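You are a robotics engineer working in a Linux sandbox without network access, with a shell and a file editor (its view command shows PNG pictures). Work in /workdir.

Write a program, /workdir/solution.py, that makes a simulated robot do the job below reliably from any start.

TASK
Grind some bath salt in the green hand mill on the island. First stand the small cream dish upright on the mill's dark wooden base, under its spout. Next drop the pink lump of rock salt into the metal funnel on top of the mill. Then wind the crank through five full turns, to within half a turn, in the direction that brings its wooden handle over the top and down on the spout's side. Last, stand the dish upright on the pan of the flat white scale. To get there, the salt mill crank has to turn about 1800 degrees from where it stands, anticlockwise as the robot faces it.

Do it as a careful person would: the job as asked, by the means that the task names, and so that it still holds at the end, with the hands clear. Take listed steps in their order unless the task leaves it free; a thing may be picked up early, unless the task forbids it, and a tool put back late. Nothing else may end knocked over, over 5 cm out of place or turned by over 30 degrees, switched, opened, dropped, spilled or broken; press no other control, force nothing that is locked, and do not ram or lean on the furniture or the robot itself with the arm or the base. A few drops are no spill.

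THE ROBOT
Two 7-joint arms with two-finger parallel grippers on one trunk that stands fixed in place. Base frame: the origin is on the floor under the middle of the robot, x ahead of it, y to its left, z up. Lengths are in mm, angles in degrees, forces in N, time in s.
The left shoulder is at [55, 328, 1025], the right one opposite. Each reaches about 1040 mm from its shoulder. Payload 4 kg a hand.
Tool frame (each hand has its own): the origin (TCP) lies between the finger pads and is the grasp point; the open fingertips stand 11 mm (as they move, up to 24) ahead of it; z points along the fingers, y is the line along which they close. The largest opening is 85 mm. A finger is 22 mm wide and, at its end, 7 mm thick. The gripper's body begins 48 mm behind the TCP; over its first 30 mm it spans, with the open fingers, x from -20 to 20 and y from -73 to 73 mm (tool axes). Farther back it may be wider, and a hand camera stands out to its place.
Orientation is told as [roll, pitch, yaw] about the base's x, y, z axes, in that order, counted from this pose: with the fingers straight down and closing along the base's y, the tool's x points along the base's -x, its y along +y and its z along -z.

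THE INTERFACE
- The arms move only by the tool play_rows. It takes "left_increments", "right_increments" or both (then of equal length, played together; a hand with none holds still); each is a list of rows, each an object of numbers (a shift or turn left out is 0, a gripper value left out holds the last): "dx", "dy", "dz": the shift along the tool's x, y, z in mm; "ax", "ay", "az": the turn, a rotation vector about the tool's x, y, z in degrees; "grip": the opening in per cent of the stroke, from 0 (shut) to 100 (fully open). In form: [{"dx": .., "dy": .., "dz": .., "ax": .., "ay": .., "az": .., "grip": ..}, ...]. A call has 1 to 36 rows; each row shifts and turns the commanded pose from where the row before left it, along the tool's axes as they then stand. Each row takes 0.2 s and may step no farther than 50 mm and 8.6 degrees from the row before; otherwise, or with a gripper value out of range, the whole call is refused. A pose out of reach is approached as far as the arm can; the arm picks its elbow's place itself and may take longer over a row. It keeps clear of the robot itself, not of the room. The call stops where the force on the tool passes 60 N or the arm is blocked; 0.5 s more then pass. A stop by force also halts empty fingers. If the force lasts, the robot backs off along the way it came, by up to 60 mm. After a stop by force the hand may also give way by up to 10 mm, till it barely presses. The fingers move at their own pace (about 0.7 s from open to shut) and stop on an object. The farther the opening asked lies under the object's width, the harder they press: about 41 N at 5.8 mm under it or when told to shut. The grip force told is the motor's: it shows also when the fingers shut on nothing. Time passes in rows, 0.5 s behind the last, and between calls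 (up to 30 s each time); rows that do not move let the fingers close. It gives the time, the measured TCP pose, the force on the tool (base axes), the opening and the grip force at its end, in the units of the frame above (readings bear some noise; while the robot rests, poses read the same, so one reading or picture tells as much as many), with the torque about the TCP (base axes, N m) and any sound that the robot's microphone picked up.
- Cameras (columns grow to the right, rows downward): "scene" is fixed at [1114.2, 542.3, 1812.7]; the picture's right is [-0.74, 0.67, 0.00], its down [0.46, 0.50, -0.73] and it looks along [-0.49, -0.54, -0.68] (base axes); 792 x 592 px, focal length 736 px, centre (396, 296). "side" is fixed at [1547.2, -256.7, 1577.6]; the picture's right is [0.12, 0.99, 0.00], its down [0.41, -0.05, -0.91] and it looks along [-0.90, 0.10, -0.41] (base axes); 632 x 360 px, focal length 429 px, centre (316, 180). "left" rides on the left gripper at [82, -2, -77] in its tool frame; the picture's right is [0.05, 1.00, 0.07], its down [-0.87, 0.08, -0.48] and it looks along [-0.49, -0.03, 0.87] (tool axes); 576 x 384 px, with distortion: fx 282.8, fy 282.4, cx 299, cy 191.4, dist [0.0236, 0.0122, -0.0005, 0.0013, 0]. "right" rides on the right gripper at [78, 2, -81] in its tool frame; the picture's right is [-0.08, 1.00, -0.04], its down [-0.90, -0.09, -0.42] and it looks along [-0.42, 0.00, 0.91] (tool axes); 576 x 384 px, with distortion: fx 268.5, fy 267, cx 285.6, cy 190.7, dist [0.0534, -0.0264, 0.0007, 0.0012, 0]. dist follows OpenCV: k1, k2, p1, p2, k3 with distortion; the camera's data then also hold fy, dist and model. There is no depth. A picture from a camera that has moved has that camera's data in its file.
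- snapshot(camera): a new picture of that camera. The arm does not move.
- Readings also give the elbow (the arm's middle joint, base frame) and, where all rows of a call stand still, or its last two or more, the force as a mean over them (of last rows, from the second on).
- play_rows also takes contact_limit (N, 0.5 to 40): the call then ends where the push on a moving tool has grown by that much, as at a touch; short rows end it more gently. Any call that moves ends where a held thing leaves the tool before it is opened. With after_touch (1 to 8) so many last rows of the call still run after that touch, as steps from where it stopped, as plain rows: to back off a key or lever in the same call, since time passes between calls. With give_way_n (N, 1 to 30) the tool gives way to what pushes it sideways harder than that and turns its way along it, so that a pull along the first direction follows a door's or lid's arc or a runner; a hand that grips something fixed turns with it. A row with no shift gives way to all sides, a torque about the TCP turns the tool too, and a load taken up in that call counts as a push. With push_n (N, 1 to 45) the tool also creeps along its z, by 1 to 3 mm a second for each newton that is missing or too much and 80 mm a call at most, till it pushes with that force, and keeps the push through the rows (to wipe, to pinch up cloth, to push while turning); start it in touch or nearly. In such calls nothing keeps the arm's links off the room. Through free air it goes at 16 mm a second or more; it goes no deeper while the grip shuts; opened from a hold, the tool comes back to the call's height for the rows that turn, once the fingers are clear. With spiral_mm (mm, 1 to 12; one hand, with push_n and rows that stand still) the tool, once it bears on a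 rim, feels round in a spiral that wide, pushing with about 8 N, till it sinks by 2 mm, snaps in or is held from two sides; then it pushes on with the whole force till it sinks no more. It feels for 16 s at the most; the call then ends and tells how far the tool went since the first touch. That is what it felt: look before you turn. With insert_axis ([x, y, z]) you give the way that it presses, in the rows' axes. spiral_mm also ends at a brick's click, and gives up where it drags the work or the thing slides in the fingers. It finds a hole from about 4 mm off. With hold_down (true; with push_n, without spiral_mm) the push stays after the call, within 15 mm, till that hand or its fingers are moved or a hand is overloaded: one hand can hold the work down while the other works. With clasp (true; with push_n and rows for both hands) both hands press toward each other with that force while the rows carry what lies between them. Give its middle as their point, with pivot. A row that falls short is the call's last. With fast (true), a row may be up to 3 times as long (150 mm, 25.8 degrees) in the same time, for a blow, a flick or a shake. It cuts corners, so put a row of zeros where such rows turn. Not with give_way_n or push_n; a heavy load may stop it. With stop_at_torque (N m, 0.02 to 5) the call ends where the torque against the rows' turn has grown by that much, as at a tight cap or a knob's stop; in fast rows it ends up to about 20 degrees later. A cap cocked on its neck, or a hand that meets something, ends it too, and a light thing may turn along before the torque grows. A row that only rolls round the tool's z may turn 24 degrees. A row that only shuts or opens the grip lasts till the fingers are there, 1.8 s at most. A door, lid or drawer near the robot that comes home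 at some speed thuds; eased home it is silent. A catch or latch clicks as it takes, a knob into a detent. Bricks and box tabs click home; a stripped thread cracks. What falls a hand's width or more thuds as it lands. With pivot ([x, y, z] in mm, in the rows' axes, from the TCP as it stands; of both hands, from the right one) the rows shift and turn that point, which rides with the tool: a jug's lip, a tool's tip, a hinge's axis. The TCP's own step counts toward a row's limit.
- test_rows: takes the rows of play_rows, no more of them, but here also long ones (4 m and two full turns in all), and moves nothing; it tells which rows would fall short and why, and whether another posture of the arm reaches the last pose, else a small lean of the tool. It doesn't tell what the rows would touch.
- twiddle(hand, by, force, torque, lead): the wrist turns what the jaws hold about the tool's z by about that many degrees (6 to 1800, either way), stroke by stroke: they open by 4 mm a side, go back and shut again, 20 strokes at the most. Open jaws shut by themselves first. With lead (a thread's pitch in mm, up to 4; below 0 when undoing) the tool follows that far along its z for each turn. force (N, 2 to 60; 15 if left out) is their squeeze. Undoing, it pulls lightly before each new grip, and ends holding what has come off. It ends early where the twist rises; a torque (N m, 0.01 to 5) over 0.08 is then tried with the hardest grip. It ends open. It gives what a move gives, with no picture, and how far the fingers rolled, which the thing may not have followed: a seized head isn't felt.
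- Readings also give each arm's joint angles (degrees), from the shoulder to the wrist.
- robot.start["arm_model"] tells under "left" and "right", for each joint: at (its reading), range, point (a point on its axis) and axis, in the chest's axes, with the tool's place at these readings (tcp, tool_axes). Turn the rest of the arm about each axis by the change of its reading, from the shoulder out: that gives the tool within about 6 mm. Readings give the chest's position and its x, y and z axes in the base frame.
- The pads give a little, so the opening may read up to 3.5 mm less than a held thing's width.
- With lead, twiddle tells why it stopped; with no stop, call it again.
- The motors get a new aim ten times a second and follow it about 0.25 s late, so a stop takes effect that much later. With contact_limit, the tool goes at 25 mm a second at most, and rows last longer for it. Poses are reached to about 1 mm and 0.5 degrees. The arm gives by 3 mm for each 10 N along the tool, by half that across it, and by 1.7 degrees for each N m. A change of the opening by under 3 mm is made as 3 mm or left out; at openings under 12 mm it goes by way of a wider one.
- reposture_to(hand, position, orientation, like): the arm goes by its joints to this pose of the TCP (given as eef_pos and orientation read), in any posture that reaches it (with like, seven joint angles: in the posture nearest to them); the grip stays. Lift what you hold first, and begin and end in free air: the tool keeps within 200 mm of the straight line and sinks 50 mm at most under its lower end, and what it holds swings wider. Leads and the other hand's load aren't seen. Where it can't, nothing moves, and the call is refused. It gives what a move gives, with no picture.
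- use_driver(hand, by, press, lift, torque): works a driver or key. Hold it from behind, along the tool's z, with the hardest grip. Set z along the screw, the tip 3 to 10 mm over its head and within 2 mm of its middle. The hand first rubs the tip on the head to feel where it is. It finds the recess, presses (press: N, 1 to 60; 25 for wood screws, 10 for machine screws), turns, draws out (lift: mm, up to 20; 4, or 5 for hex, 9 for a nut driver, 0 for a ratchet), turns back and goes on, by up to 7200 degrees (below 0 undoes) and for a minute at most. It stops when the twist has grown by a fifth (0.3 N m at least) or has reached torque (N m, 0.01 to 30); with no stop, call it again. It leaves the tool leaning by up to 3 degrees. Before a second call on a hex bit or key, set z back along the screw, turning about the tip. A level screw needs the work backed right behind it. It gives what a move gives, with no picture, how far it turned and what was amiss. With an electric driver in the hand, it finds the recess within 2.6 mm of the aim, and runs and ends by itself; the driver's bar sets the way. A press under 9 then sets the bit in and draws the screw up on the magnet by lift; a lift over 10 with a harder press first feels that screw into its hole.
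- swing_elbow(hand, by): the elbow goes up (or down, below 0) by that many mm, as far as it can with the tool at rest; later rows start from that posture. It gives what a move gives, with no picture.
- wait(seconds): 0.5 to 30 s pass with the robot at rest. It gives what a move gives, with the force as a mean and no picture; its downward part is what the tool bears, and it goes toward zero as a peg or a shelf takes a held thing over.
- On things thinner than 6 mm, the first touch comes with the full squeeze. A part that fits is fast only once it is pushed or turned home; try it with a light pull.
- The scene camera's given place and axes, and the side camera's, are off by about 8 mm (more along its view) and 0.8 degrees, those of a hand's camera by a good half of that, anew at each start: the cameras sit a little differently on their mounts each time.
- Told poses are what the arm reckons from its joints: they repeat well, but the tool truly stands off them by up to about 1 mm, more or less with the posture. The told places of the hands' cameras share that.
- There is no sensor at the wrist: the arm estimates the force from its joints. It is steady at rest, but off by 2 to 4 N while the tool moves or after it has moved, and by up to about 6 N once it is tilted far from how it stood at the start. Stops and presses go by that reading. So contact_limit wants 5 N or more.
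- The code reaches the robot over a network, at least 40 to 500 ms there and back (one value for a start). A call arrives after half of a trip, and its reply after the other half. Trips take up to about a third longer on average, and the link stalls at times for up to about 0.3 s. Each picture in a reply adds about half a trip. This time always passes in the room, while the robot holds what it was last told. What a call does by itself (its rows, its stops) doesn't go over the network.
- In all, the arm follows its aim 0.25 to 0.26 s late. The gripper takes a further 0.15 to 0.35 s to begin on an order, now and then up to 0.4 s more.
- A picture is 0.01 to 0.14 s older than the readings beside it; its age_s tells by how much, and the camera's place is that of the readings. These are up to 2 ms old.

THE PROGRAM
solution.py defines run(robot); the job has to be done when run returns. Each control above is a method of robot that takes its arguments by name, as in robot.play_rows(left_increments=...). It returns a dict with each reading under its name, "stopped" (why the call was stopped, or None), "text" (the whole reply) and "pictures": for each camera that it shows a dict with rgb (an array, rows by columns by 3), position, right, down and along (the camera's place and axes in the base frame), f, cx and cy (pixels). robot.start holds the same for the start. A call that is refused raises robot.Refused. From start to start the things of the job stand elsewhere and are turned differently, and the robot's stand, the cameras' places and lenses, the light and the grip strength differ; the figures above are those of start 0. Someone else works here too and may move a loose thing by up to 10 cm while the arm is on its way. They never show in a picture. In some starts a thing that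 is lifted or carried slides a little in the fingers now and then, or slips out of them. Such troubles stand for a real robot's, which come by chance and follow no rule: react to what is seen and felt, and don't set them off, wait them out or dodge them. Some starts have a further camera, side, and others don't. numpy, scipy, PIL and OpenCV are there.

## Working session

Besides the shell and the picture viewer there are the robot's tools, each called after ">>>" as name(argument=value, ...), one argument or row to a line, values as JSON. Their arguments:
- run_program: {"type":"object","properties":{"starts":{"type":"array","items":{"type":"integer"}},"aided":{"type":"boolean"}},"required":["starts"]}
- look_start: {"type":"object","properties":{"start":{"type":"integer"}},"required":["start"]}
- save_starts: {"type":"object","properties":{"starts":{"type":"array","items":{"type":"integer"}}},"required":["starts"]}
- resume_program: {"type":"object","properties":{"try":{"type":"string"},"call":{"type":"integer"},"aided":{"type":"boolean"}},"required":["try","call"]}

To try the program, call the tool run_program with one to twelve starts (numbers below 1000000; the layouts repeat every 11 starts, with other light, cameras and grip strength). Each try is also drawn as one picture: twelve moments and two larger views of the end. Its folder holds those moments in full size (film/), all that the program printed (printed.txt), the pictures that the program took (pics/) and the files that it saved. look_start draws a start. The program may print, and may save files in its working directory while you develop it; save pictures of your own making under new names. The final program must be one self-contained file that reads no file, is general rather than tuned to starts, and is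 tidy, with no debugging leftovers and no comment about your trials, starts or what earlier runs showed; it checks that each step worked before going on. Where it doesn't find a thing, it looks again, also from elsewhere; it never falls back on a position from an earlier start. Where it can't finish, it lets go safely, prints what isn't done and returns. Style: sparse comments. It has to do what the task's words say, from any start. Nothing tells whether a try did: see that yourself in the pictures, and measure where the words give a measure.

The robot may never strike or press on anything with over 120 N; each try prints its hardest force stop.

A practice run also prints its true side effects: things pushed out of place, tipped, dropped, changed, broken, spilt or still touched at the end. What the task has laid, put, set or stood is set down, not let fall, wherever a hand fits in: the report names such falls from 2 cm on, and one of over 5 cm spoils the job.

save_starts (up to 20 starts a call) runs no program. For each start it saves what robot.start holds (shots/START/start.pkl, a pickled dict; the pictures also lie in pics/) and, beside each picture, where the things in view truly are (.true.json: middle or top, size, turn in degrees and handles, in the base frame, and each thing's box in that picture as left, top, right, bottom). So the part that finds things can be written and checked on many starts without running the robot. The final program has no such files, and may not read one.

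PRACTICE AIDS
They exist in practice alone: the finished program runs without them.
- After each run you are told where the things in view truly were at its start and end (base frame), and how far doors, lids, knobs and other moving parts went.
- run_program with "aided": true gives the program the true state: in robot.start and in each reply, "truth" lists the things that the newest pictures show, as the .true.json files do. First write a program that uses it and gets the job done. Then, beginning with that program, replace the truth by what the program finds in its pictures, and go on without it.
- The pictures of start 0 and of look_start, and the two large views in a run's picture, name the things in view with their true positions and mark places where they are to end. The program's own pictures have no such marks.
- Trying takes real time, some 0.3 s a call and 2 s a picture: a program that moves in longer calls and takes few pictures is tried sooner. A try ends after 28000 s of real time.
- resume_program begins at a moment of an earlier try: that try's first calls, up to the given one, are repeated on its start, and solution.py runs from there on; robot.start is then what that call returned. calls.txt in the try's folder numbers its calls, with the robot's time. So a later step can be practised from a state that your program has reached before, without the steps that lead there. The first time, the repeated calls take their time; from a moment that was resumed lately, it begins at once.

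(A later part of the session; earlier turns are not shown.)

```bash
cd /workdir && cat src/f_job.py src/dbg.py
```

```text
# ---------------------------------------------------------------- the job

TURNS = 5
BACK = shift(-55 * UP)
DOWN = make_pose(np.zeros(3), FINGERS_DOWN)
AZIMUTHS = turn(UP, np.arange(0, 360, 15))
DISH_OPENING, LUMP_OPENING, HANDLE_OPENING = 32, 48, 55
DISH_BALLS = np.array([(*place, 12) for radius, z in ((37, 29), (23, 12))
                       for place in radius * heading(np.arange(0, 360, 36)) + z * UP])
LUMP_HOLD = Hold(26, shift(16 * UP), np.array([[0, 0, 0, 14.0]]))


def rim_pinch(lean, flip):
    """The tool in the dish's frame, with one finger inside its flared wall and one outside."""
    wall = shift([43.5, 0, 33]) @ turn([0, 1, 0], 12) @ turn(UP, -90) @ DOWN
    return wall @ turn([0, 1, 0], lean) @ turn(UP, flip) @ shift(-12 * UP)


LEANS, FLIPS = combinations(range(-60, 61, 15), (0, 180))
PINCHES = rim_pinch(LEANS, FLIPS)


def ranked(cost, count):
    """Indices of the lowest finite costs."""
    order = np.argsort(cost, axis=None)[:count]
    return [np.unravel_index(i, cost.shape) for i in order if np.isfinite(cost.flat[i])]


class Job:
    def __init__(self, robot):
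        self.driver = Driver(robot)
        self.scene = Scene(self.driver)
        self.loaded = None
        self.wound = 0.0

    def reach_cost(self, hand, poses, solids, opening):
        """Joints a little back from each pose, and the cost of going in from there."""
        joints, cost = self.driver.strain(hand, poses @ BACK, solids, opening)
        return joints, np.maximum(cost, self.driver.strain(hand, poses, solids, opening)[1])

    def come_to(self, hand, joints, opening):
        self.driver.grip(hand, opening)
        self.driver.go(hand, joints, self.scene.solids())
        return [self.scene.snap(hand)]

    def seize(self, hand, pose, squeeze, widths):
        """Goes in along the fingers, shuts them and checks that they hold something of that width."""
        driver = self.driver
        driver.move(hand, [pose @ BACK])
        self.loaded = hand
        if driver.try_move(hand, [pose], 5, contact_limit=10):
            if norm(place_of(driver.pose(hand) - pose)) > 4:
                raise Trouble("the fingers met something on their way in")
            driver.move(hand, [driver.pose(hand) @ shift(-2 * UP)])
        driver.grip(hand, squeeze)
        self.check_hold(hand, widths)

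    def check_hold(self, hand, widths):
        if not widths[0] < self.driver.opening(hand) < widths[1]:
            raise Trouble(f"the {hand} hand does not hold what it should")

    def release(self, hand, opening):
        self.driver.grip(hand, opening)
        self.loaded = None
        self.driver.move(hand, [self.driver.pose(hand) @ BACK], 12)

    def lower(self, hand, pose):
        """Lowers the load till it is borne, which should be at that pose."""
        for limit in (5, 6, 8):
            touched = self.driver.try_move(hand, [shift(-7 * UP) @ pose], 1.5, contact_limit=limit)
            if not touched or place_of(self.driver.pose(hand) - pose)[2] < 4:
                break
        dbg('lowered', place_of(self.driver.pose(hand) - pose), touched)  #DBG

    def carry_path(self, hand, joints, hold, goals, solids):
        paths = (self.driver.carry_path(hand, joints, hold, goal, solids, self.scene.worktop) for goal in goals)
        return next((path for path in paths if path is not None), None)

    # The dish

    def pinch_costs(self, hand, place, solids):
        poses = shift(place) @ AZIMUTHS[:, None] @ PINCHES
        joints, cost = self.reach_cost(hand, poses, solids, DISH_OPENING)
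        return joints, cost + (LEANS / 35) ** 2 - poses[..., 2, 0]

    def dish_path(self, hand, joints, hold, goal, solids):
        ends = shift(goal) @ AZIMUTHS
        cost = self.reach_cost(hand, ends @ np.linalg.inv(hold.pose), solids, DISH_OPENING)[1]
        origin = self.driver.arms[hand].forward(joints)[0] @ hold.pose
        cost = cost + norm(rotation_vector(ends @ np.linalg.inv(origin))) / 60
        return self.carry_path(hand, joints, hold, [shift(18 * UP) @ ends[i] for i in ranked(cost, 3)[::2]], solids)

    def plan_pinch(self, place, goal):
        """A hand, its joints and its pose in the dish's frame with which it can take the dish to the goal."""
        solids, options = self.scene.solids(self.scene.dish), []
        swing = norm(rotation_vector(AZIMUTHS[:, None] @ np.linalg.inv(AZIMUTHS)))
        for hand in HANDS:
            joints, here = self.pinch_costs(hand, place, solids)
            cost = here + (self.pinch_costs(hand, goal, solids)[1] + swing[..., None] / 60).min(1)
            options += [(cost[i], hand, joints[i], AZIMUTHS[i[0]] @ PINCHES[i[1]]) for i in ranked(cost, 16)[::4]]
        for cost, hand, joints, pinch in sorted(options, key=lambda option: option[0]):
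            lifted = self.driver.arms[hand].follow(joints, shift(place + 22 * UP) @ pinch)[0]
            if self.dish_path(hand, lifted, Hold(6, np.linalg.inv(pinch), DISH_BALLS), goal, solids) is not None:
                dbg('pinch', hand, round(cost, 1), 'lean', round(180 - tilt_of(pinch)))  #DBG
                return hand, joints, pinch
        return None

    def halfway(self, goal):
        """A free place where the dish can stand between two grips, and the plan to get it there."""
        scene = self.scene
        places = scene.ground()[::8, ::8].reshape(-1, 3)
        room = np.minimum(distance_to([solid for solid in scene.solids(scene.dish, scene.fixed[0])], places + 12 * UP), 90)
        inland = np.max([scene.worktop(places - 30 * UP + step) for step in 60 * heading(np.arange(0, 360, 45))], 0) < 0
        stretch = np.max([norm(places - arm.shoulder) for arm in self.driver.arms.values()], 0)
        cost = np.where((room > 62) & inland & (norm(places - scene.dish.place) > 80), stretch - 3 * room, np.inf)
        for _ in range(5):
            for i in ranked(cost, 1):
                plan = self.plan_pinch(places[i], goal) and self.plan_pinch(scene.dish.place, places[i])
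                if plan:
                    return places[i], plan
                cost[norm(places - places[i]) < 80] = np.inf
        raise Trouble("neither hand can take the dish there")

    def held_dish(self, hand, pose):
        """Measures how the dish sits in the hand, given how it sat before."""
        self.check_hold(hand, (2, 14))
        view, tool = self.scene.snap(hand), self.driver.pose(hand)
        expected = self.scene.dish.moved(tool @ pose)
        self.scene.dish = find_held_dish(view, expected, tool) or expected
        return Hold(6, np.linalg.inv(tool) @ self.scene.dish.pose, DISH_BALLS)

    def move_dish(self, goal):
        """Takes the dish to the goal, or to a place on the way."""
        driver, scene = self.driver, self.scene
        planned = scene.dish.place
        plan = self.plan_pinch(planned, goal)
        if not plan:
            goal, plan = self.halfway(goal)
        hand, joints, pinch = plan
        views = self.come_to(hand, joints, DISH_OPENING)
        if not scene.spot_dish(views, scene.ground(planned, 130)) or norm(scene.dish.place - planned) > 8:
            raise Trouble("the dish is no longer where it was")
        self.seize(hand, shift(scene.dish.place) @ pinch, 0, (2, 14))
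        driver.move(hand, [shift(22 * UP) @ driver.pose(hand)], 8)
        hold = self.held_dish(hand, np.linalg.inv(pinch))
        path = self.dish_path(hand, driver.joints(hand), hold, goal, scene.solids(scene.dish))
        if path is None:
            raise Trouble("there is no clear way for the dish")
        driver.run_along(hand, path, 25)
        hold = self.held_dish(hand, hold.pose)
        standing = shift(goal) @ turn(UP, bearing(scene.dish.pose[:3, 0]))
        driver.move(hand, [shift(10 * UP) @ standing @ np.linalg.inv(hold.pose)], 8, 3)
        self.lower(hand, standing @ np.linalg.inv(hold.pose))
        self.release(hand, DISH_OPENING)
        scene.dish = scene.dish.moved(standing)
        if not scene.spot_dish([scene.snap(hand)], scene.ground(goal, 40)):
            scene.locate_dish()

    def stand_dish(self, goal):
        for _ in range(4):
            if norm(self.scene.dish.place - goal) < 12:
                return
            self.move_dish(goal)
        raise Trouble("the dish does not come to stand in its place")

    # The lump

    def best_reach(self, poses, solids, opening, extra):
        """For each hand that reaches one of the poses: the cost, the joints and the pose."""
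        best = {}
        for hand in HANDS:
            joints, cost = self.reach_cost(hand, poses, solids, opening)
            best[hand] = [((cost + extra)[i], joints[i], poses[i]) for i in ranked(cost + extra, 60)]
        return best

    def move_lump(self):
        driver, scene = self.driver, self.scene
        planned, solids = scene.lump.place, scene.solids(scene.lump)
        azimuth, lean = combinations(range(0, 360, 15), range(-20, 21, 10))
        poses = shift(planned + np.outer(np.abs(lean) / 10, UP)) @ turn(UP, azimuth) @ turn([0, 1, 0], lean) @ DOWN
        picks = self.best_reach(poses @ shift(-17 * UP), solids, LUMP_OPENING, np.abs(lean) / 5)
        azimuth, lean, roll, height = combinations(range(0, 360, 30), range(5, 56, 10), range(-90, 91, 45), (-28, -18, -8))
        poses = (shift(scene.mill.at(FUNNEL.b + np.outer(height, UP))) @ turn(UP, azimuth) @ turn([0, 1, 0], lean)
                 @ DOWN @ turn(UP, roll) @ np.linalg.inv(LUMP_HOLD.pose))
        hollow = scene.solids(scene.lump, scene.mill) + [Thing([BASE, funnel_wall, *HOUSING], scene.mill.pose)]
        drops = self.best_reach(poses, hollow, 38, lean / 15 + height / 2)
        hands = [hand for hand in HANDS if picks[hand] and drops[hand]]
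        if not hands:
            raise Trouble("neither hand can take the lump to the funnel")
        hand = min(hands, key=lambda hand: picks[hand][0][0] + drops[hand][0][0])
        _, joints, pose = picks[hand][0]
        views = self.come_to(hand, joints, LUMP_OPENING)
        if not scene.spot_lump(views, scene.ground(planned, 130)) or norm(scene.lump.place - planned) > 8:
            raise Trouble("the lump is no longer where it was")
        self.seize(hand, shift(scene.lump.place - planned) @ pose, 10, (14, 34))
        driver.move(hand, [shift(30 * UP) @ driver.pose(hand)], 10)
        drops = sorted(drops[hand], key=lambda drop: drop[0] + np.abs(drop[1] - driver.joints(hand)).max() / 60)
        ends = [pose @ BACK @ LUMP_HOLD.pose for _, _, pose in drops[:12:3]]
        path = self.carry_path(hand, driver.joints(hand), LUMP_HOLD, ends, hollow)
        if path is None:
            raise Trouble("there is no clear way for the lump")
        self.check_hold(hand, (14, 34))
        driver.run_along(hand, path, 30)
        driver.move(hand, [path[-1] @ np.linalg.inv(BACK)], 5, contact_limit=10)
        self.check_hold(hand, (14, 34))
        self.release(hand, 38)
        scene.lump = None
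        scene.snap(hand)

    # The crank

    def round_crank(self, grip, angles):
        """Tool poses that keep a grip on the handle as the crank turns on by these angles."""
        return shift(self.scene.crank.at(apply(turn([1, 0, 0], angles), [HANDLE.b])[..., 0, :])) @ grip

    def plan_crank(self):
        """A hand, its joints and a grip with which it can follow the handle all the way round."""
        scene, options = self.scene, []
        lean, roll, flip, deep = combinations(range(10, 91, 10), range(-105, 106, 15), (0, 180), (0, 1))
        grips = (make_pose(np.zeros(3), scene.mill.pose[:3, :3]) @ shift(np.outer(-12 - 12 * deep, [1, 0, 0]))
                 @ turn([1, 0, 0], roll) @ turn([0, 1, 0], lean) @ DOWN @ turn(UP, flip) @ shift(np.outer(8 * deep - 13, UP)))
        solids = scene.solids(scene.crank) + [Thing([Cone([65, 0, 0], [75, 0, 0], THROW + 6)], scene.crank.pose)]
        circle = self.round_crank(grips, np.arange(0, 360, 22.5)[:, None])
        for hand in HANDS:
            joints, cost = self.reach_cost(hand, circle[0], solids, HANDLE_OPENING)
            cost = np.maximum(cost, self.driver.strain(hand, circle, solids, 22)[1].max(0)) - 0.5 * grips[:, 2, 0] - deep
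            options += [(cost[i], hand, joints[i], grips[i]) for i in ranked(cost, 1)]
            dbg('crank plan', hand, [(round(cost[i], 1), lean[i], roll[i], flip[i], deep[i]) for i in ranked(cost, 1)])  #DBG
        if not options:
            raise Trouble("neither hand can follow the crank round")
        return min(options, key=lambda option: option[0])[1:]

    def wind(self):
        driver, scene = self.driver, self.scene
        hand, joints, grip = self.plan_crank()
        self.come_to(hand, joints, HANDLE_OPENING)
        aim = self.round_crank(grip, 0)
        self.seize(hand, aim, 14, (17, 27))
        while self.wound < 360 * TURNS:
            angle = min(90, 360 * TURNS + 4 - self.wound)
            poses = self.round_crank(grip, np.linspace(0, angle, math.ceil(angle / 10) + 1)[1:])
            driver.move(hand, poses, origin=aim)
            self.check_hold(hand, (17, 27))
            aim, self.wound = poses[-1], self.wound + angle
            scene.crank = scene.crank.moved(scene.crank.pose @ turn([1, 0, 0], angle))
        self.release(hand, HANDLE_OPENING)

    # The steps

    def get_ready(self):
        for hand, side in zip(HANDS, (1, -1)):
            raised = shift(50 * UP) @ self.driver.pose(hand)
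            self.driver.try_move(hand, [raised, shift([330, 335 * side, max(1240, raised[2, 3])]) @ DOWN])
            self.driver.repose(hand, self.driver.arms[hand].posture(0, 0, 62, 88))
            self.driver.grip(hand, STROKE)
        self.scene.explore()

    def dish_under_spout(self, again):
        if again:
            self.scene.locate_dish()
        self.stand_dish(self.scene.mill.at(STAND))

    def lump_in_funnel(self, again):
        if again:
            self.scene.locate_lump()
        self.move_lump()

    def five_turns(self, again):
        self.scene.look(self.scene.mill.at(FUNNEL.b), 220)  #DBG
        self.scene.locate_mill()
        self.wind()

    def dish_on_scale(self, again):
        self.scene.look(self.scene.mill.at(FUNNEL.b), 220)  #DBG
        self.scene.locate_mill()
        self.scene.locate_dish()
        self.stand_dish(self.scene.scale.at(PAN))

    def let_go(self):
        if self.loaded:
            self.release(self.loaded, 40)


def run(robot):
    job = Job(robot)
    try:
        job.get_ready()
        for step in (job.dish_under_spout, job.lump_in_funnel, job.five_turns, job.dish_on_scale):
            for attempt in range(4):
                try:
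                    dbg('STEP', step.__name__, attempt)  #DBG
                    step(attempt)
                    break
                except Trouble as trouble:
                    print('TROUBLE', trouble)
                    job.let_go()
            else:
                raise Trouble('gave up')
        for hand in HANDS:
            job.driver.park(hand, job.scene.solids())
    except Trouble as trouble:
        print('Not done:', trouble)
    except Exception:  #DBG
        import traceback; print(traceback.format_exc())  #DBG
    dbg_end(job)  #DBG


import pickle, time
np.set_printoptions(suppress=True, precision=1, linewidth=200, legacy='1.25')
SHOTS=[]; T0=time.process_time()
def dbg(*a): print('[%d]'%(time.process_time()-T0),*a)
def dbg_state(d, h, n):
    L=d.state
    extra={k:v for k,v in L.items() if k not in d.robot.start and 'allow' not in k and k!='truth' and 'mean force' not in k}
    print('  ',L['t'],h[0].upper(),n,L[h+'_eef_pos'],'F',L[h+'_wrist_force'],'w',L[h+'_grip_width'],L[h+'_gripper_force'],'q',[round(x) for x in L[h+'_joint angles']],L['stopped'] or '',extra or '')
def dbg_things(s): return {n:(t.pose.copy(),t.size) for n in ('mill','crank','dish','lump','scale','worktop') if (t:=getattr(s,n))}
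def dbg_view(s, hand, pic):
    import sys
    f=sys._getframe(2); names=[]
    while f and f.f_code.co_name!='run': names.append(f.f_code.co_name); f=f.f_back
    tag='/'.join(n for n in names[::-1] if n[0]!='<')
    print('   PIC',len(SHOTS),hand,tag)
    SHOTS.append(dict(tag=tag,cam=hand,pic=pic,tool=s.driver.pose(hand),opening=s.driver.opening(hand),things=dbg_things(s)))
def dbg_scene(s):
    for n,(p,k) in dbg_things(s).items(): print('SCENE',n,place_of(p),round(float(bearing(p[:3,0])),1),round(k,3),end='; ')
    print([place_of(c.pose) for c in s.cameras.values()], s.worktop and s.worktop.parts[0].ends[0])
def dbg_end(job):
    dbg_scene(job.scene); dbg('END')
    pickle.dump((SHOTS,{h:c.pose for h,c in job.scene.cameras.items()}),open('shots.pkl','wb')); SHOTS.clear()
    print(' '*3000)
```

```bash
cd /workdir && cat src/c_view.py src/d_find.py src/e_scene.py
```

```text
# ---------------------------------------------------------------- pictures

def blur(image, sigma):
    return cv2.GaussianBlur(np.asarray(image, np.float32), (0, 0), sigma)


def sample(image, pixels):
    """An image's values at an array of pixels; zero outside it."""
    maps = np.resize(pixels.astype(np.float32), (pixels.size // 1024 + 1, 512, 2))
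    return np.resize(cv2.remap(image, maps, None, cv2.INTER_LINEAR), pixels.shape[:-1] + image.shape[2:])


def camera_pose(picture):
    axes = np.column_stack([picture[name] for name in ("right", "down", "along")])
    return make_pose(picture["position"], Rotation.from_matrix(axes).as_matrix())


class Camera:
    """A hand camera; pose is the correction to where it is said to sit."""

    def __init__(self, picture, tool):
        self.mount = np.linalg.inv(tool) @ camera_pose(picture)
        self.focal = np.array([picture["f"], picture.get("fy", picture["f"])])
        self.centre = np.array([picture["cx"], picture["cy"]]) - 0.5
        self.distortion = picture.get("dist", np.zeros(5))
        self.shape = picture["rgb"].shape[:2]
        self.pose, self.size = np.eye(4), 1.0

    def project(self, points):
        """Pixels of points given in the camera's own frame."""
        x, y = np.moveaxis(points[..., :2] / np.maximum(points[..., 2:], 1.0), -1, 0)
        k1, k2, p1, p2, k3 = self.distortion
        r = np.minimum(x * x + y * y, 2.5)
        gain = 1 + r * (k1 + r * (k2 + r * k3)) + 2 * np.clip(p1 * y + p2 * x, -0.1, 0.1)
        return self.centre + self.focal * np.stack([x * gain + p2 * r, y * gain + p1 * r], -1)

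    def past_fingers(self, opening):
        """One where the picture shows the room, zero where it shows the hand."""
        mask = np.ones(self.shape, np.float32)
        pad, tip = opening / 2, fingertip(opening)
        blocks = [((-13, 13), (pad - 2, pad + 15), (tip - 40, tip - 2)),
                  ((-21, 21), (pad - 3, pad + 40), (tip - 60, tip - 39)),
                  ((-30, 30), (-1, 75), (-70, -62))]
        for block, side in itertools.product(blocks, (-1, 1)):
            corners = apply(np.linalg.inv(self.mount @ self.pose), combinations(*block).T * [1, side, 1])
            cv2.fillConvexPoly(mask, cv2.convexHull(self.project(corners).astype(np.int32)), 0)
        return mask


class View:
    def __init__(self, camera, rgb, told, opening=None):
        self.camera, self.told = camera, told
        self.rgb = blur(rgb, 0.7)
        self.open = np.ones(camera.shape, np.float32) if opening is None else camera.past_fingers(opening)
        dy, dx = np.gradient(self.rgb, axis=(0, 1)) / (self.rgb.mean(-1, keepdims=True) + 30)
        xx, yy, xy = ((a * b).sum(-1, keepdims=True) for a, b in ((dx, dx), (dy, dy), (dx, dy)))
        self.grain = blur(np.dstack([yy - xx, -2 * xy]) / (xx + yy + 0.04 ** 2), 1.5)

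    @property
    def pose(self):
        return self.told @ self.camera.pose

    @property
    def eye(self):
        return place_of(self.pose)

    def project(self, points):
        return self.camera.project((points - self.eye) @ self.pose[:3, :3])

    def colours(self, points):
        """The colours at the points, and which of the points are in the picture."""
        pixels = self.project(points)
        return sample(self.rgb, pixels), sample(self.open, pixels) > 0.99

    def support(self, marks, poses):
        """For each pose, how well edges in the picture run along the marks."""
        tails, heads = (self.project(apply(poses, ends)) for ends in segments(marks))
        x, y = np.moveaxis(unit(heads - tails), -1, 0)
        grain = sample(self.grain * self.open[..., None], (heads + tails) / 2)
        return np.mean(grain[..., 0] * (x * x - y * y) + grain[..., 1] * 2 * x * y, -1)

    def match(self, thing, reach, screens=()):
        """Points on a thing's edges; for each its pixels per mm across the edge, its gap to the seen edge, its weight."""
        points, directions = thing.edges(self.eye, screens)
        shown = self.colours(points)[1] if len(points) else []
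        points, directions = points[shown], directions[shown]
        if not len(points):
            return points, points, np.zeros(0), np.zeros(0)
        pixels = self.project(points)
        rates = (self.project(points[:, None] + 0.1 * np.eye(3)) - pixels[:, None]) / 0.1
        along = unit(np.einsum("ni,nij->nj", directions, rates))
        across = along[:, ::-1] * [-1, 1]
        steps = np.arange(-2 * reach, 2 * reach + 0.1, 0.5)
        scan = pixels[:, None] + steps[:, None] * across[:, None]
        strips = np.array([sample(self.rgb, scan + k * along[:, None]) for k in (-1.5, 0, 1.5)])
        change = norm(np.gradient(strips.mean(0), 0.5, axis=1))
        doubt = 0.04 * (strips.mean((0, -1)) + 30) + 0.7 * norm(strips[2] - strips[0])
        strength = (ndimage.minimum_filter1d(sample(self.open, scan), 5) > 0.99) * change ** 2 / (change ** 2 + doubt ** 2)
        before, peak, after = change[:, :-2], change[:, 1:-1], change[:, 2:]
        weight = (peak > before) * (peak >= after) * strength[:, 1:-1]
        gaps = steps[1:-1] + 0.25 * (after - before) / np.maximum(2 * peak - before - after, 1e-3)
        best = np.arange(len(points)), (weight * np.exp(-0.5 * (steps[1:-1] / reach) ** 2)).argmax(1)
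        return points, np.einsum("nij,nj->ni", rates, across), gaps[best], weight[best]


def agreement(views, thing, screens=()):
    """The share of a thing's edges that the views bear out."""
    gaps, weights = np.hstack([view.match(thing, 2, screens)[2:] for view in views])
    return np.sum(weights * np.exp(-0.5 * (gaps / 1.5) ** 2)) / (len(gaps) + 10)


def leverage(points, rates, pose):
    """Pixels that edge points move for a shift (mm), a turn (degrees) and a growth (per cent) at the pose."""
    arms, rates = (points - place_of(pose)) @ pose[:3, :3], rates @ pose[:3, :3]
    return np.column_stack([rates, np.radians(np.cross(arms, rates)), np.sum(arms * rates, 1) / 100])


def fit(sightings, spreads, reaches=(6, 4, 3, 2, 1.5), screens=()):
    """Moves things and cameras, each within its spread, till the things' edges lie on those in the views."""
    spread = np.concatenate(list(spreads.values()))
    taken = np.zeros(len(spread))
    for reach in reaches:
        rows, gaps, weights = [], [], []
        for view, thing in sightings:
            points, rates, gap, weight = view.match(thing, reach, screens)
            blocks = {thing: leverage(points, rates, thing.pose), view.camera: -leverage(points, rates, view.pose)}
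            rows.append(spread * np.hstack([blocks.get(free, np.zeros((len(gap), 7))) for free in spreads]))
            gaps.append(gap)
            weights.append(weight)
        rows, gaps, weights = map(np.concatenate, (rows, gaps, weights))
        step = np.zeros(len(spread))
        for scale in reach * np.array([2, 1, 0.6, 0.4, 0.4]):
            trust = rows.T * (0.3 * weights / (1 + ((gaps - rows @ step) / scale) ** 2))
            step = np.linalg.solve(trust @ rows + np.eye(len(step)), trust @ gaps - taken)
        taken += step
        for free, change in zip(spreads, (step * spread).reshape(-1, 7)):
            free.pose = free.pose @ shift(change[:3]) @ turn(change[3:6], norm(change[3:6]))
            free.size *= 1 + change[6] / 100


# ---------------------------------------------------------------- finding things

WORKTOP = 900.0  # the usual height; the search starts there
ROOM = lattice((100, -1200, 0), (1200, 900, 1), 4)[:, :, 0]


def patch(centre, half, step):
    return centre + lattice((-half, -half, 0), (half + 0.1, half + 0.1, 0.1), step)[:, :, 0]


def peaks(scores, count, width):
    """Indices of the highest local maxima above zero."""
    found = np.argwhere((scores == ndimage.maximum_filter(scores, width)) & (scores > 0))
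    return sorted(map(tuple, found), key=lambda index: -scores[index])[:count]


def tint(rgb):
    """Redness, blueness and brightness on a log scale."""
    red, green, blue = np.moveaxis(np.log(rgb + 4), -1, 0)
    return np.stack([red - green, blue - green, green], -1)


def tint_at(view, points):
    colours, shown = view.colours(points)
    return np.median(tint(colours[shown]), 0) if shown.any() else np.full(3, np.nan)


def best_pose(views, marks, poses):
    poses = poses.reshape(-1, 4, 4)
    return poses[sum(view.support(marks, poses) for view in views).argmax()]


def ring_map(view, centres, radius):
    shown, scores = sample(np.ones_like(view.open), view.project(centres)) > 0, np.zeros(centres.shape[:-1])
    if shown.any():
        scores[shown] = view.support([radius * 1.01 * heading(np.linspace(0, 360, 23))], shift(centres[shown]))
    return np.maximum(scores, 0)


def pad_sighting(camera, views):
    """Corrects a camera by where it sees its own open fingers."""
    view = View(camera, np.mean([view.rgb for view in views], 0), camera.mount)
    pads = Thing([], np.eye(4), PAD_MARKS)
    across = np.arange(-15, 16, 1.5)
    errors = combinations(across, across, np.arange(-30, 31, 1.5)).T @ view.pose[:3, :3].T
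    camera.pose = camera.pose @ shift(-place_of(best_pose([view], PAD_MARKS, shift(errors))) @ view.pose[:3, :3])
    fit([(view, pads)], {camera: [3, 3, 3, 0, 0, 0, 0]})
    return view, pads


def find_mill(views):
    centres = ROOM + (WORKTOP + FUNNEL.b[2]) * UP
    scores = sum(blur(ndimage.maximum_filter(ring_map(view, centres, FUNNEL.radii[1]), 5) ** 3, 1) for view in views)
    nearby = shift(combinations(*[range(-8, 9, 4)] * 2, range(-18, 19, 6)).T)[:, None]
    found = []
    for index in peaks(scores, 14, 15):
        poses = shift(centres[index]) @ nearby @ turn(UP, np.arange(0, 360, 5)) @ shift(-FUNNEL.b)
        near = [view for view in views if view.colours(centres[index] - np.outer([0, 120, 240], UP))[1].any()]
        support = sum((view.support(MILL_MARKS, poses) for view in near), np.zeros(poses.shape[:2]))
        for (yaw,) in peaks(support.max(0), 3, 9):
            mill = Thing(MILL, poses[support[:, yaw].argmax(), yaw])
            fit([(view, mill) for view in near], {mill: [8, 8, 8, 0, 0, 5, 1]}, (6, 4, 3))
            found.append((agreement(near, mill), mill))
        if strongest(found, 0.44):
            break
    dbg('mill', np.round([100 * f[0] for f in found]))  #DBG
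    return strongest(found, 0.36)


def strongest(found, least):
    score, thing = max(found, key=lambda pair: pair[0], default=(0, None))
    return thing if score > least else None


def find_crank(views, mill):
    hub = make_pose(mill.at(SHAFT), mill.pose[:3, :3])
    cranks = [Thing(CRANK, hub @ turn([1, 0, 0], angle), size=mill.size) for angle in range(0, 360, 3)]
    crank = max(cranks, key=lambda crank: agreement(views, crank, [mill]))
    fit([(view, crank) for view in views], {crank: [0, 0, 0, 3, 0, 0, 0]}, (3, 2, 1.5), [mill])
    dbg('crank', round(agreement(views, crank, [mill]), 2))  #DBG
    return strongest([(agreement(views, crank, [mill]), crank)], 0.25)


def find_scale(views, table):
    """Tries the outline, display and key of the scale wherever a wide pale patch lies."""
    centres, found = ROOM + (table + PAN[2]) * UP, []
    scores = np.zeros(centres.shape[:2])
    for view in views:
        colours, shown = view.colours(centres)
        blue = np.log(colours[..., 2] + 30)
        around = blur(blue * shown, 30) / np.maximum(blur(shown, 30), 1e-3)
        scores += blur(np.maximum(ndimage.minimum_filter((blue - around) * shown, 17), 0), 5)
    for index in peaks(scores, 8, 25):
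        near = [view for view in views if view.colours(ring(centres[index], 60))[1].mean() > 0.5]
        if near:
            poses = shift(patch(centres[index], 48, 6))[:, :, None] @ turn(UP, np.arange(0, 180, 5))
            pose = best_pose(near, rectangle([0, 0, 0], SCALE[0].ends[1, :2], 45), poses) @ shift(-PAN * UP)
            for flip in (0, 180):
                scale = Thing(SCALE, pose @ turn(UP, flip), SCALE_MARKS)
                fit([(view, scale) for view in near], {scale: [8, 8, 1, 0, 0, 5, 2]}, (4, 3, 2))
                found.append((agreement(near, scale), scale))
    dbg('scale', np.round([100 * f[0] for f in found]))  #DBG
    return strongest(found, 0.45)


def find_rail(views, scale):
    """The socket rail that runs along the island behind the scale."""
    yaw, back = combinations(np.arange(-30, 31, 1.0), range(130, 400, 4))
    poses = scale.pose @ turn(UP, yaw) @ shift(np.outer(back, [0, 1, 0]))
    rail = Thing(RAIL, best_pose(views, RAIL_MARKS, poses), RAIL_MARKS)
    fit([(view, rail) for view in views], {rail: [0, 5, 2, 0, 0, 1, 0]}, (4, 3, 2))
    return rail


def find_dish(views, centres, screens):
    """The upright dish, standing on one of the given places."""
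    found, rims = [], centres + RIM * UP
    scores = sum(blur(ndimage.maximum_filter(ring_map(view, rims, RIM[0]), 3) ** 3, 1) for view in views)
    for index in peaks(scores * (distance_to(screens, rims) > 0), 6, 7):
        dish = Thing(DISH, shift(centres[index]), DISH_MARKS)
        inside, around = dish.at(ring(30 * UP, 28)), dish.at(ring(0 * UP, 70))
        near = [view for view in views if (view.colours(inside)[1] & in_sight(inside, view.eye, screens)).mean() > 0.6]
        if near:
            fit([(view, dish) for view in near], {dish: [8, 8, 0, 0, 0, 0, 2]}, (4, 3, 2), screens)
            red, blue, bright = np.mean([tint_at(view, inside) - tint_at(view, around) for view in near], 0)
            if red > -0.3 and bright > -0.3 and abs(dish.size - 1) < 0.08:
                found.append((agreement(near, dish, screens), dish))
    dbg('dish', np.round([100 * f[0] for f in found]))  #DBG
    return strongest(found, 0.3)


def find_held_dish(view, dish, tool):
    """The dish in the fingers, where it may have slid or swung."""
    x, z, swing = combinations(range(-16, 17, 2), range(-6, 15, 2), range(-30, 31, 2))
    pinch = tool @ shift(12 * UP)
    poses = pinch @ shift(np.column_stack([x, 0 * x, z])) @ turn([0, 1, 0], swing) @ np.linalg.inv(pinch) @ dish.pose
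    support = view.support([dish.size * DISH_MARKS[0]], poses) * (1 - np.abs(swing) / 200 - np.abs(z) / 100)
    held = dish.moved(poses[support.argmax()])
    fit([(view, held)], {held: [2, 2, 2, 2, 2, 0, 0]}, (4, 3, 2))
    dbg('held', round(agreement([view], held), 2), held.place - dish.place, 'tilt', round(tilt_of(held.pose), 1))  #DBG
    return strongest([(agreement([view], held), held)], 0.25)


def find_lump(views, centres, screens):
    """A lump-sized spot that is bluer than the even wood around it, but no less red."""
    scores, seen = np.zeros((2, *centres.shape[:2]))
    centres = centres - LUMP[0].a
    spokes = np.round(26 / norm(centres[0, 1] - centres[0, 0]) * heading(np.arange(0, 360, 30))[:, :2]).astype(int)
    for view in views:
        colours, shown = view.colours(centres)
        tints = blur(tint(colours), 1)
        low, middle, high = np.sort([np.roll(tints, spoke, (0, 1)) for spoke in spokes], 0)[[2, 6, 9]]
        red, _, bright = np.moveaxis(tints - middle, -1, 0)
        wood = (middle[..., 0] - middle[..., 1] > 0.2) & (middle[..., 2] > 4.3) & ((high - low)[..., 2] < 0.6)
        scores += shown * wood * (red > -0.25) * (bright > -0.15) * np.clip((tints - high)[..., 1], 0, 0.2)
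        seen += shown
    scores = blur(scores / (seen + 0.5) ** 0.7, 1) * (distance_to(screens, centres) > 8)
    dbg('lump', [(centres[i][:2].round().tolist(), round(100 * scores[i])) for i in peaks(scores, 3, 9)])  #DBG
    return strongest([(scores[index], Thing(LUMP, shift(centres[index]))) for index in peaks(scores, 1, 9)], 0.05)


def find_worktop(views, rail, mill):
    """The part of the island's top in front of the rail, from its end by the mill to just past the scale."""
    near, far = rail.local(mill.place), np.array([SCALE[0].ends[1, 0] + 40, RAIL[0].ends[0, 1], 0])
    corner = np.array([0.0, 0.0, -60.0])
    for axis, low, high in ((0, (near[0] - 350, -380), (near[0] + 20, -50)), (1, (near[0], -650), (0, -340))):
        cells, steps = lattice((*low, 0), (*high, 1), 4)[:, :, 0], 0
        for view in views:
            (outer, a), (inner, b) = (view.colours(rail.at(cells + k * np.eye(3)[axis])) for k in (-8, 8))
            clear = a & b & in_sight(rail.at(cells), view.eye, [mill])
            steps += np.sum(clear * np.clip(np.log((inner[..., 0] + 20) / (outer[..., 0] + 20)), -1, 1), 1 - axis)
        corner[axis] = low[axis] + 4 * ndimage.gaussian_filter1d(steps, 1.5).argmax()
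    return Thing([Box(corner, far)], rail.pose)


def pieces(mask, least):
    labels = ndimage.label(ndimage.binary_fill_holes(mask), np.ones((3, 3)))[0]
    return [labels == label for label, area in enumerate(np.bincount(labels.ravel())) if label and area >= least]


class Clutter:
    """Whatever else stands on the worktop, taken to be the taller the wider it is."""

    STEP = 5.0

    def __init__(self, views, worktop, known):
        self.worktop = worktop
        self.low, self.high = worktop.parts[0].ends * [1, 1, 0] + [[-50, -50, 0], [50, 50, 180]]
        self.ground = worktop.at(lattice(self.low, self.high, self.STEP)[:, :, 0])
        cells = self.ground + 18 * UP
        unknown = (distance_to(known, cells) > 18) & (worktop(self.ground - 30 * UP) < -15)
        other, edgy, total = np.full((3, *unknown.shape), 1e-6) * [[[0]], [[1]], [[1]]]
        for view in views:
            colours, shown = view.colours(cells)
            shown[shown] = in_sight(cells[shown] + 3 * UP, view.eye, known)
            if (shown & unknown).sum() > 500:
                red, blue, bright = np.moveaxis(tint(colours) - np.median(tint(colours[shown & unknown]), 0), -1, 0)
                weight = shown * unit(view.eye - cells)[..., 2] ** 6
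                other += weight * ((red - blue < -0.17) & (bright < 0) | (bright < -0.8))
                edgy += weight * norm(sample(view.grain, view.project(cells)))
                total += weight
        self.tops = np.where(total < 0.01, 3 * unknown - 1, -1)
        for piece in pieces(unknown & (edgy > 0.38 * total), 80):
            self.tops[piece] = 3
        for piece in pieces(ndimage.binary_opening(unknown & (other > 0.4 * total), iterations=2), 30):
            self.tops[piece] = min(5 + ndimage.distance_transform_edt(piece).max(), 15)
        filled = np.arange(self.high[2] / self.STEP) <= self.tops[..., None]
        self.distance = self.STEP * (ndimage.distance_transform_edt(~filled) - 1)

    def __call__(self, points):
        local = self.worktop.local(points)
        index = np.moveaxis((local - self.low) / self.STEP, -1, 0)
        beyond = norm(local - np.clip(local, self.low, self.high))
        return ndimage.map_coordinates(self.distance, index, order=1, mode="nearest") + beyond


# ---------------------------------------------------------------- the island

class Scene:
    """What is known of the island and its things, and the looking that keeps it current."""

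    def __init__(self, driver):
        self.driver = driver
        self.cameras = {hand: Camera(driver.state["pictures"][hand], driver.pose(hand)) for hand in HANDS}
        self.views = []
        self.fixed = [Box([300, -2000, 0], [2000, 2000, WORKTOP + 280])]
        self.mill = self.crank = self.scale = self.dish = self.lump = self.worktop = self.clutter = None

    def solids(self, *without):
        known = [self.mill, self.crank, self.scale, self.dish, self.lump, self.clutter, *self.fixed]
        return [solid for solid in known if solid and solid not in without]

    def snap(self, hand):
        self.driver.rest()
        picture = self.driver.robot.snapshot(camera=hand)["pictures"][hand]
        self.views.append(View(self.cameras[hand], picture["rgb"], camera_pose(picture), self.driver.opening(hand)))
        dbg_view(self, hand, picture)  #DBG
        return self.views[-1]

    def look(self, target, distance, side=UP, hands=HANDS):
        """A view of the target from as near to that side as a hand gets, in a list; none if no hand gets there."""
        azimuth, slope, roll, farther = combinations(range(0, 360, 20), range(4, 55, 10), range(-90, 91, 30), (1, 1.3))
        eyes = (shift(target) @ turn(UP, azimuth) @ turn([0, 1, 0], slope) @ shift(np.outer(farther * distance, UP))
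                @ turn([1, 1, 0], 180) @ turn(UP, roll) @ turn([1, 0, 0], -7))
        off = np.degrees(np.arccos(unit(place_of(eyes) - target) @ unit(side))) + 60 * (farther - 1)
        spots = ring(target + 5 * UP, 25)[::6]
        off += 60 * np.mean([~in_sight(spot + 0 * place_of(eyes), place_of(eyes), [self.mill]) for spot in spots], 0)
        wide = [lambda points: distance_to(self.solids(), points) - 30]
        options = []
        for hand in hands:
            joints, cost = self.driver.strain(hand, eyes @ np.linalg.inv(self.cameras[hand].mount), wide, STROKE)
            cost = cost + off / 4 + np.abs(joints - self.driver.joints(hand)).sum(-1) / 80
            options += [(cost[i], hand, joints[i]) for i in np.argsort(cost)[:20:7] if np.isfinite(cost[i])]
        for _, hand, joints in sorted(options, key=lambda option: option[0]):
            try:
                self.driver.go(hand, joints, self.solids())
            except NoWay:
                continue
            if self.driver.opening(hand) < STROKE - 5:
                self.driver.grip(hand, STROKE)
            return [self.snap(hand)]
        return []

    def sweep(self, facings, lean, elbow):
        views = []
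        for hand, sign in zip(HANDS, (1, -1)):
            for facing in facings:
                self.driver.go(hand, self.driver.arms[hand].posture(sign * facing, lean, elbow, 88), self.solids())
                views.append(self.snap(hand))
        return views

    def explore(self):
        """Corrects the cameras and finds everything."""
        self.sweep((40, 5, -28), 14, 36)
        pads = [pad_sighting(camera, [view for view in self.views if view.camera is camera])
                for camera in self.cameras.values()]
        for facings, lean, elbow in (((), 0, 0), ((60, 22, -12), 22, 28), ((50, 15, -20, -45), 5, 40)):
            self.sweep(facings, lean, elbow)
            self.mill = self.mill or find_mill(self.views)
            self.scale = self.mill and find_scale(self.views, self.mill.place[2])
            if self.scale:
                break
        else:
            raise Trouble(f"the {'scale' if self.mill else 'mill'} is not to be seen")
        self.map_island()
        for hand in HANDS[::-1]:
            self.look_at_mill([hand])
        self.look(self.scale.at(PAN - [60, 0, 0]), 360)
        spreads = {camera: [3, 3, 3, 0.4, 0.4, 0.4, 0] for camera in self.cameras.values()}
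        spreads.update({thing: [5, 5, 5, 0, 0, 2, 1.5] for thing in (self.mill, self.scale)})
        fit(pads + list(itertools.product(self.views, (self.mill, self.scale))), spreads, (6, 4, 3, 3, 2, 2, 1.5), [self.mill])
        self.map_island()
        self.crank = find_crank(self.views[-5:], self.mill)
        self.dish = find_dish(self.views, self.ground(), [self.mill])
        self.locate_dish()
        self.lump = find_lump(self.views, self.ground(), [self.mill, self.dish])
        self.locate_lump()
        self.fixed.pop()
        self.clutter = Clutter(self.views, self.worktop, self.solids(*self.fixed))
        dbg_scene(self)  #DBG

    def map_island(self):
        """The top, the rail and the appliances behind it and past the scale; last, a layer for things not yet mapped."""
        rail = find_rail(self.views, self.scale)
        rail.pose[2, 3] = self.mill.place[2]
        self.worktop = find_worktop(self.views, rail, self.mill)
        (left, front, _), (right, back, _) = self.worktop.parts[0].ends
        blocks = [(left, front, -4), (left, back, 162), (0, back - 45, 162), (left + 400, 70, 400),
                  (right + 10, front, 160), (right + 380, front, 260), (left, front, 85)]
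        self.fixed = [Thing([Box([x, y, -900], [2000, 2000, top])], rail.pose) for x, y, top in blocks]
        self.crank = self.crank or Thing([SWEEP], self.mill.pose @ shift(SHAFT))

    def ground(self, near=None, half=0):
        """A grid of places on whatever would bear a thing there: all over the worktop, or near a point."""
        low, high = self.worktop.parts[0].ends
        places = self.worktop.at(lattice(low, high, 3)[:, :, 0]) if near is None else patch(near, half, 3)
        places[..., 2] = self.worktop.place[2]
        for thing, top in ((self.mill, STAND[2]), (self.scale, PAN[2])):
            places[thing(places + 8 * UP) < 0, 2] += thing.size * top
        return places

    def look_at_mill(self, hands=HANDS):
        sides = np.array([[0.2, -1, 1.1], [1, 0.4, 1.1]]) @ self.mill.pose[:3, :3].T
        return [view for side in sides for view in self.look(self.mill.at([15, 15, 140]), 400, side, hands)]

    def search(self, thing):
        """Views of where a thing last was, from several sides, and then of the whole worktop."""
        low, high = self.worktop.parts[0].ends * [1, 1, 0]
        if thing:
            yield self.look(thing.place, 270)
            for azimuth in (180, 90, 270):
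                yield self.look(thing.place, 330, 1.2 * UP + heading(azimuth))
        for x in np.linspace(low[0] + 130, high[0] - 200, 4):
            yield self.look(self.worktop.at([x, (low[1] + high[1]) / 2, 0]), 420)

    def spot_dish(self, views, places):
        dish = find_dish(views, places, [self.mill])
        self.dish = dish or self.dish
        return dish

    def locate_dish(self):
        if not any(views and self.spot_dish(views, self.ground()) for views in self.search(self.dish)):
            raise Trouble("the dish is not to be seen standing upright")

    def spot_lump(self, views, places):
        lump = find_lump(views, places, [self.mill, self.dish])
        self.lump = lump or self.lump
        return lump

    def locate_lump(self):
        if not any(views and self.spot_lump(views, self.ground()) for views in self.search(self.lump)):
            raise Trouble("the lump is not to be seen")

    def locate_mill(self, hands=HANDS):
        """Measures the mill and its crank anew."""
        views = self.look_at_mill(hands)
        for _ in range(3):
            mill = self.mill.moved(self.mill.pose)
            fit([(view, mill) for view in views], {mill: [5, 5, 0.5, 0, 0, 2, 0]})
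            crank = agreement(views, mill) > 0.4 and find_crank(views, mill)
            dbg('mill again', round(agreement(views, mill), 2), mill.place - self.mill.place)  #DBG
            if crank:
                self.mill, self.crank = mill, crank
                return
            views += self.look(self.mill.place, 550, 2 * UP + heading(120 * len(views)))
            self.mill = find_mill(views) or self.mill
        raise Trouble("the mill and its crank are not to be seen")
```

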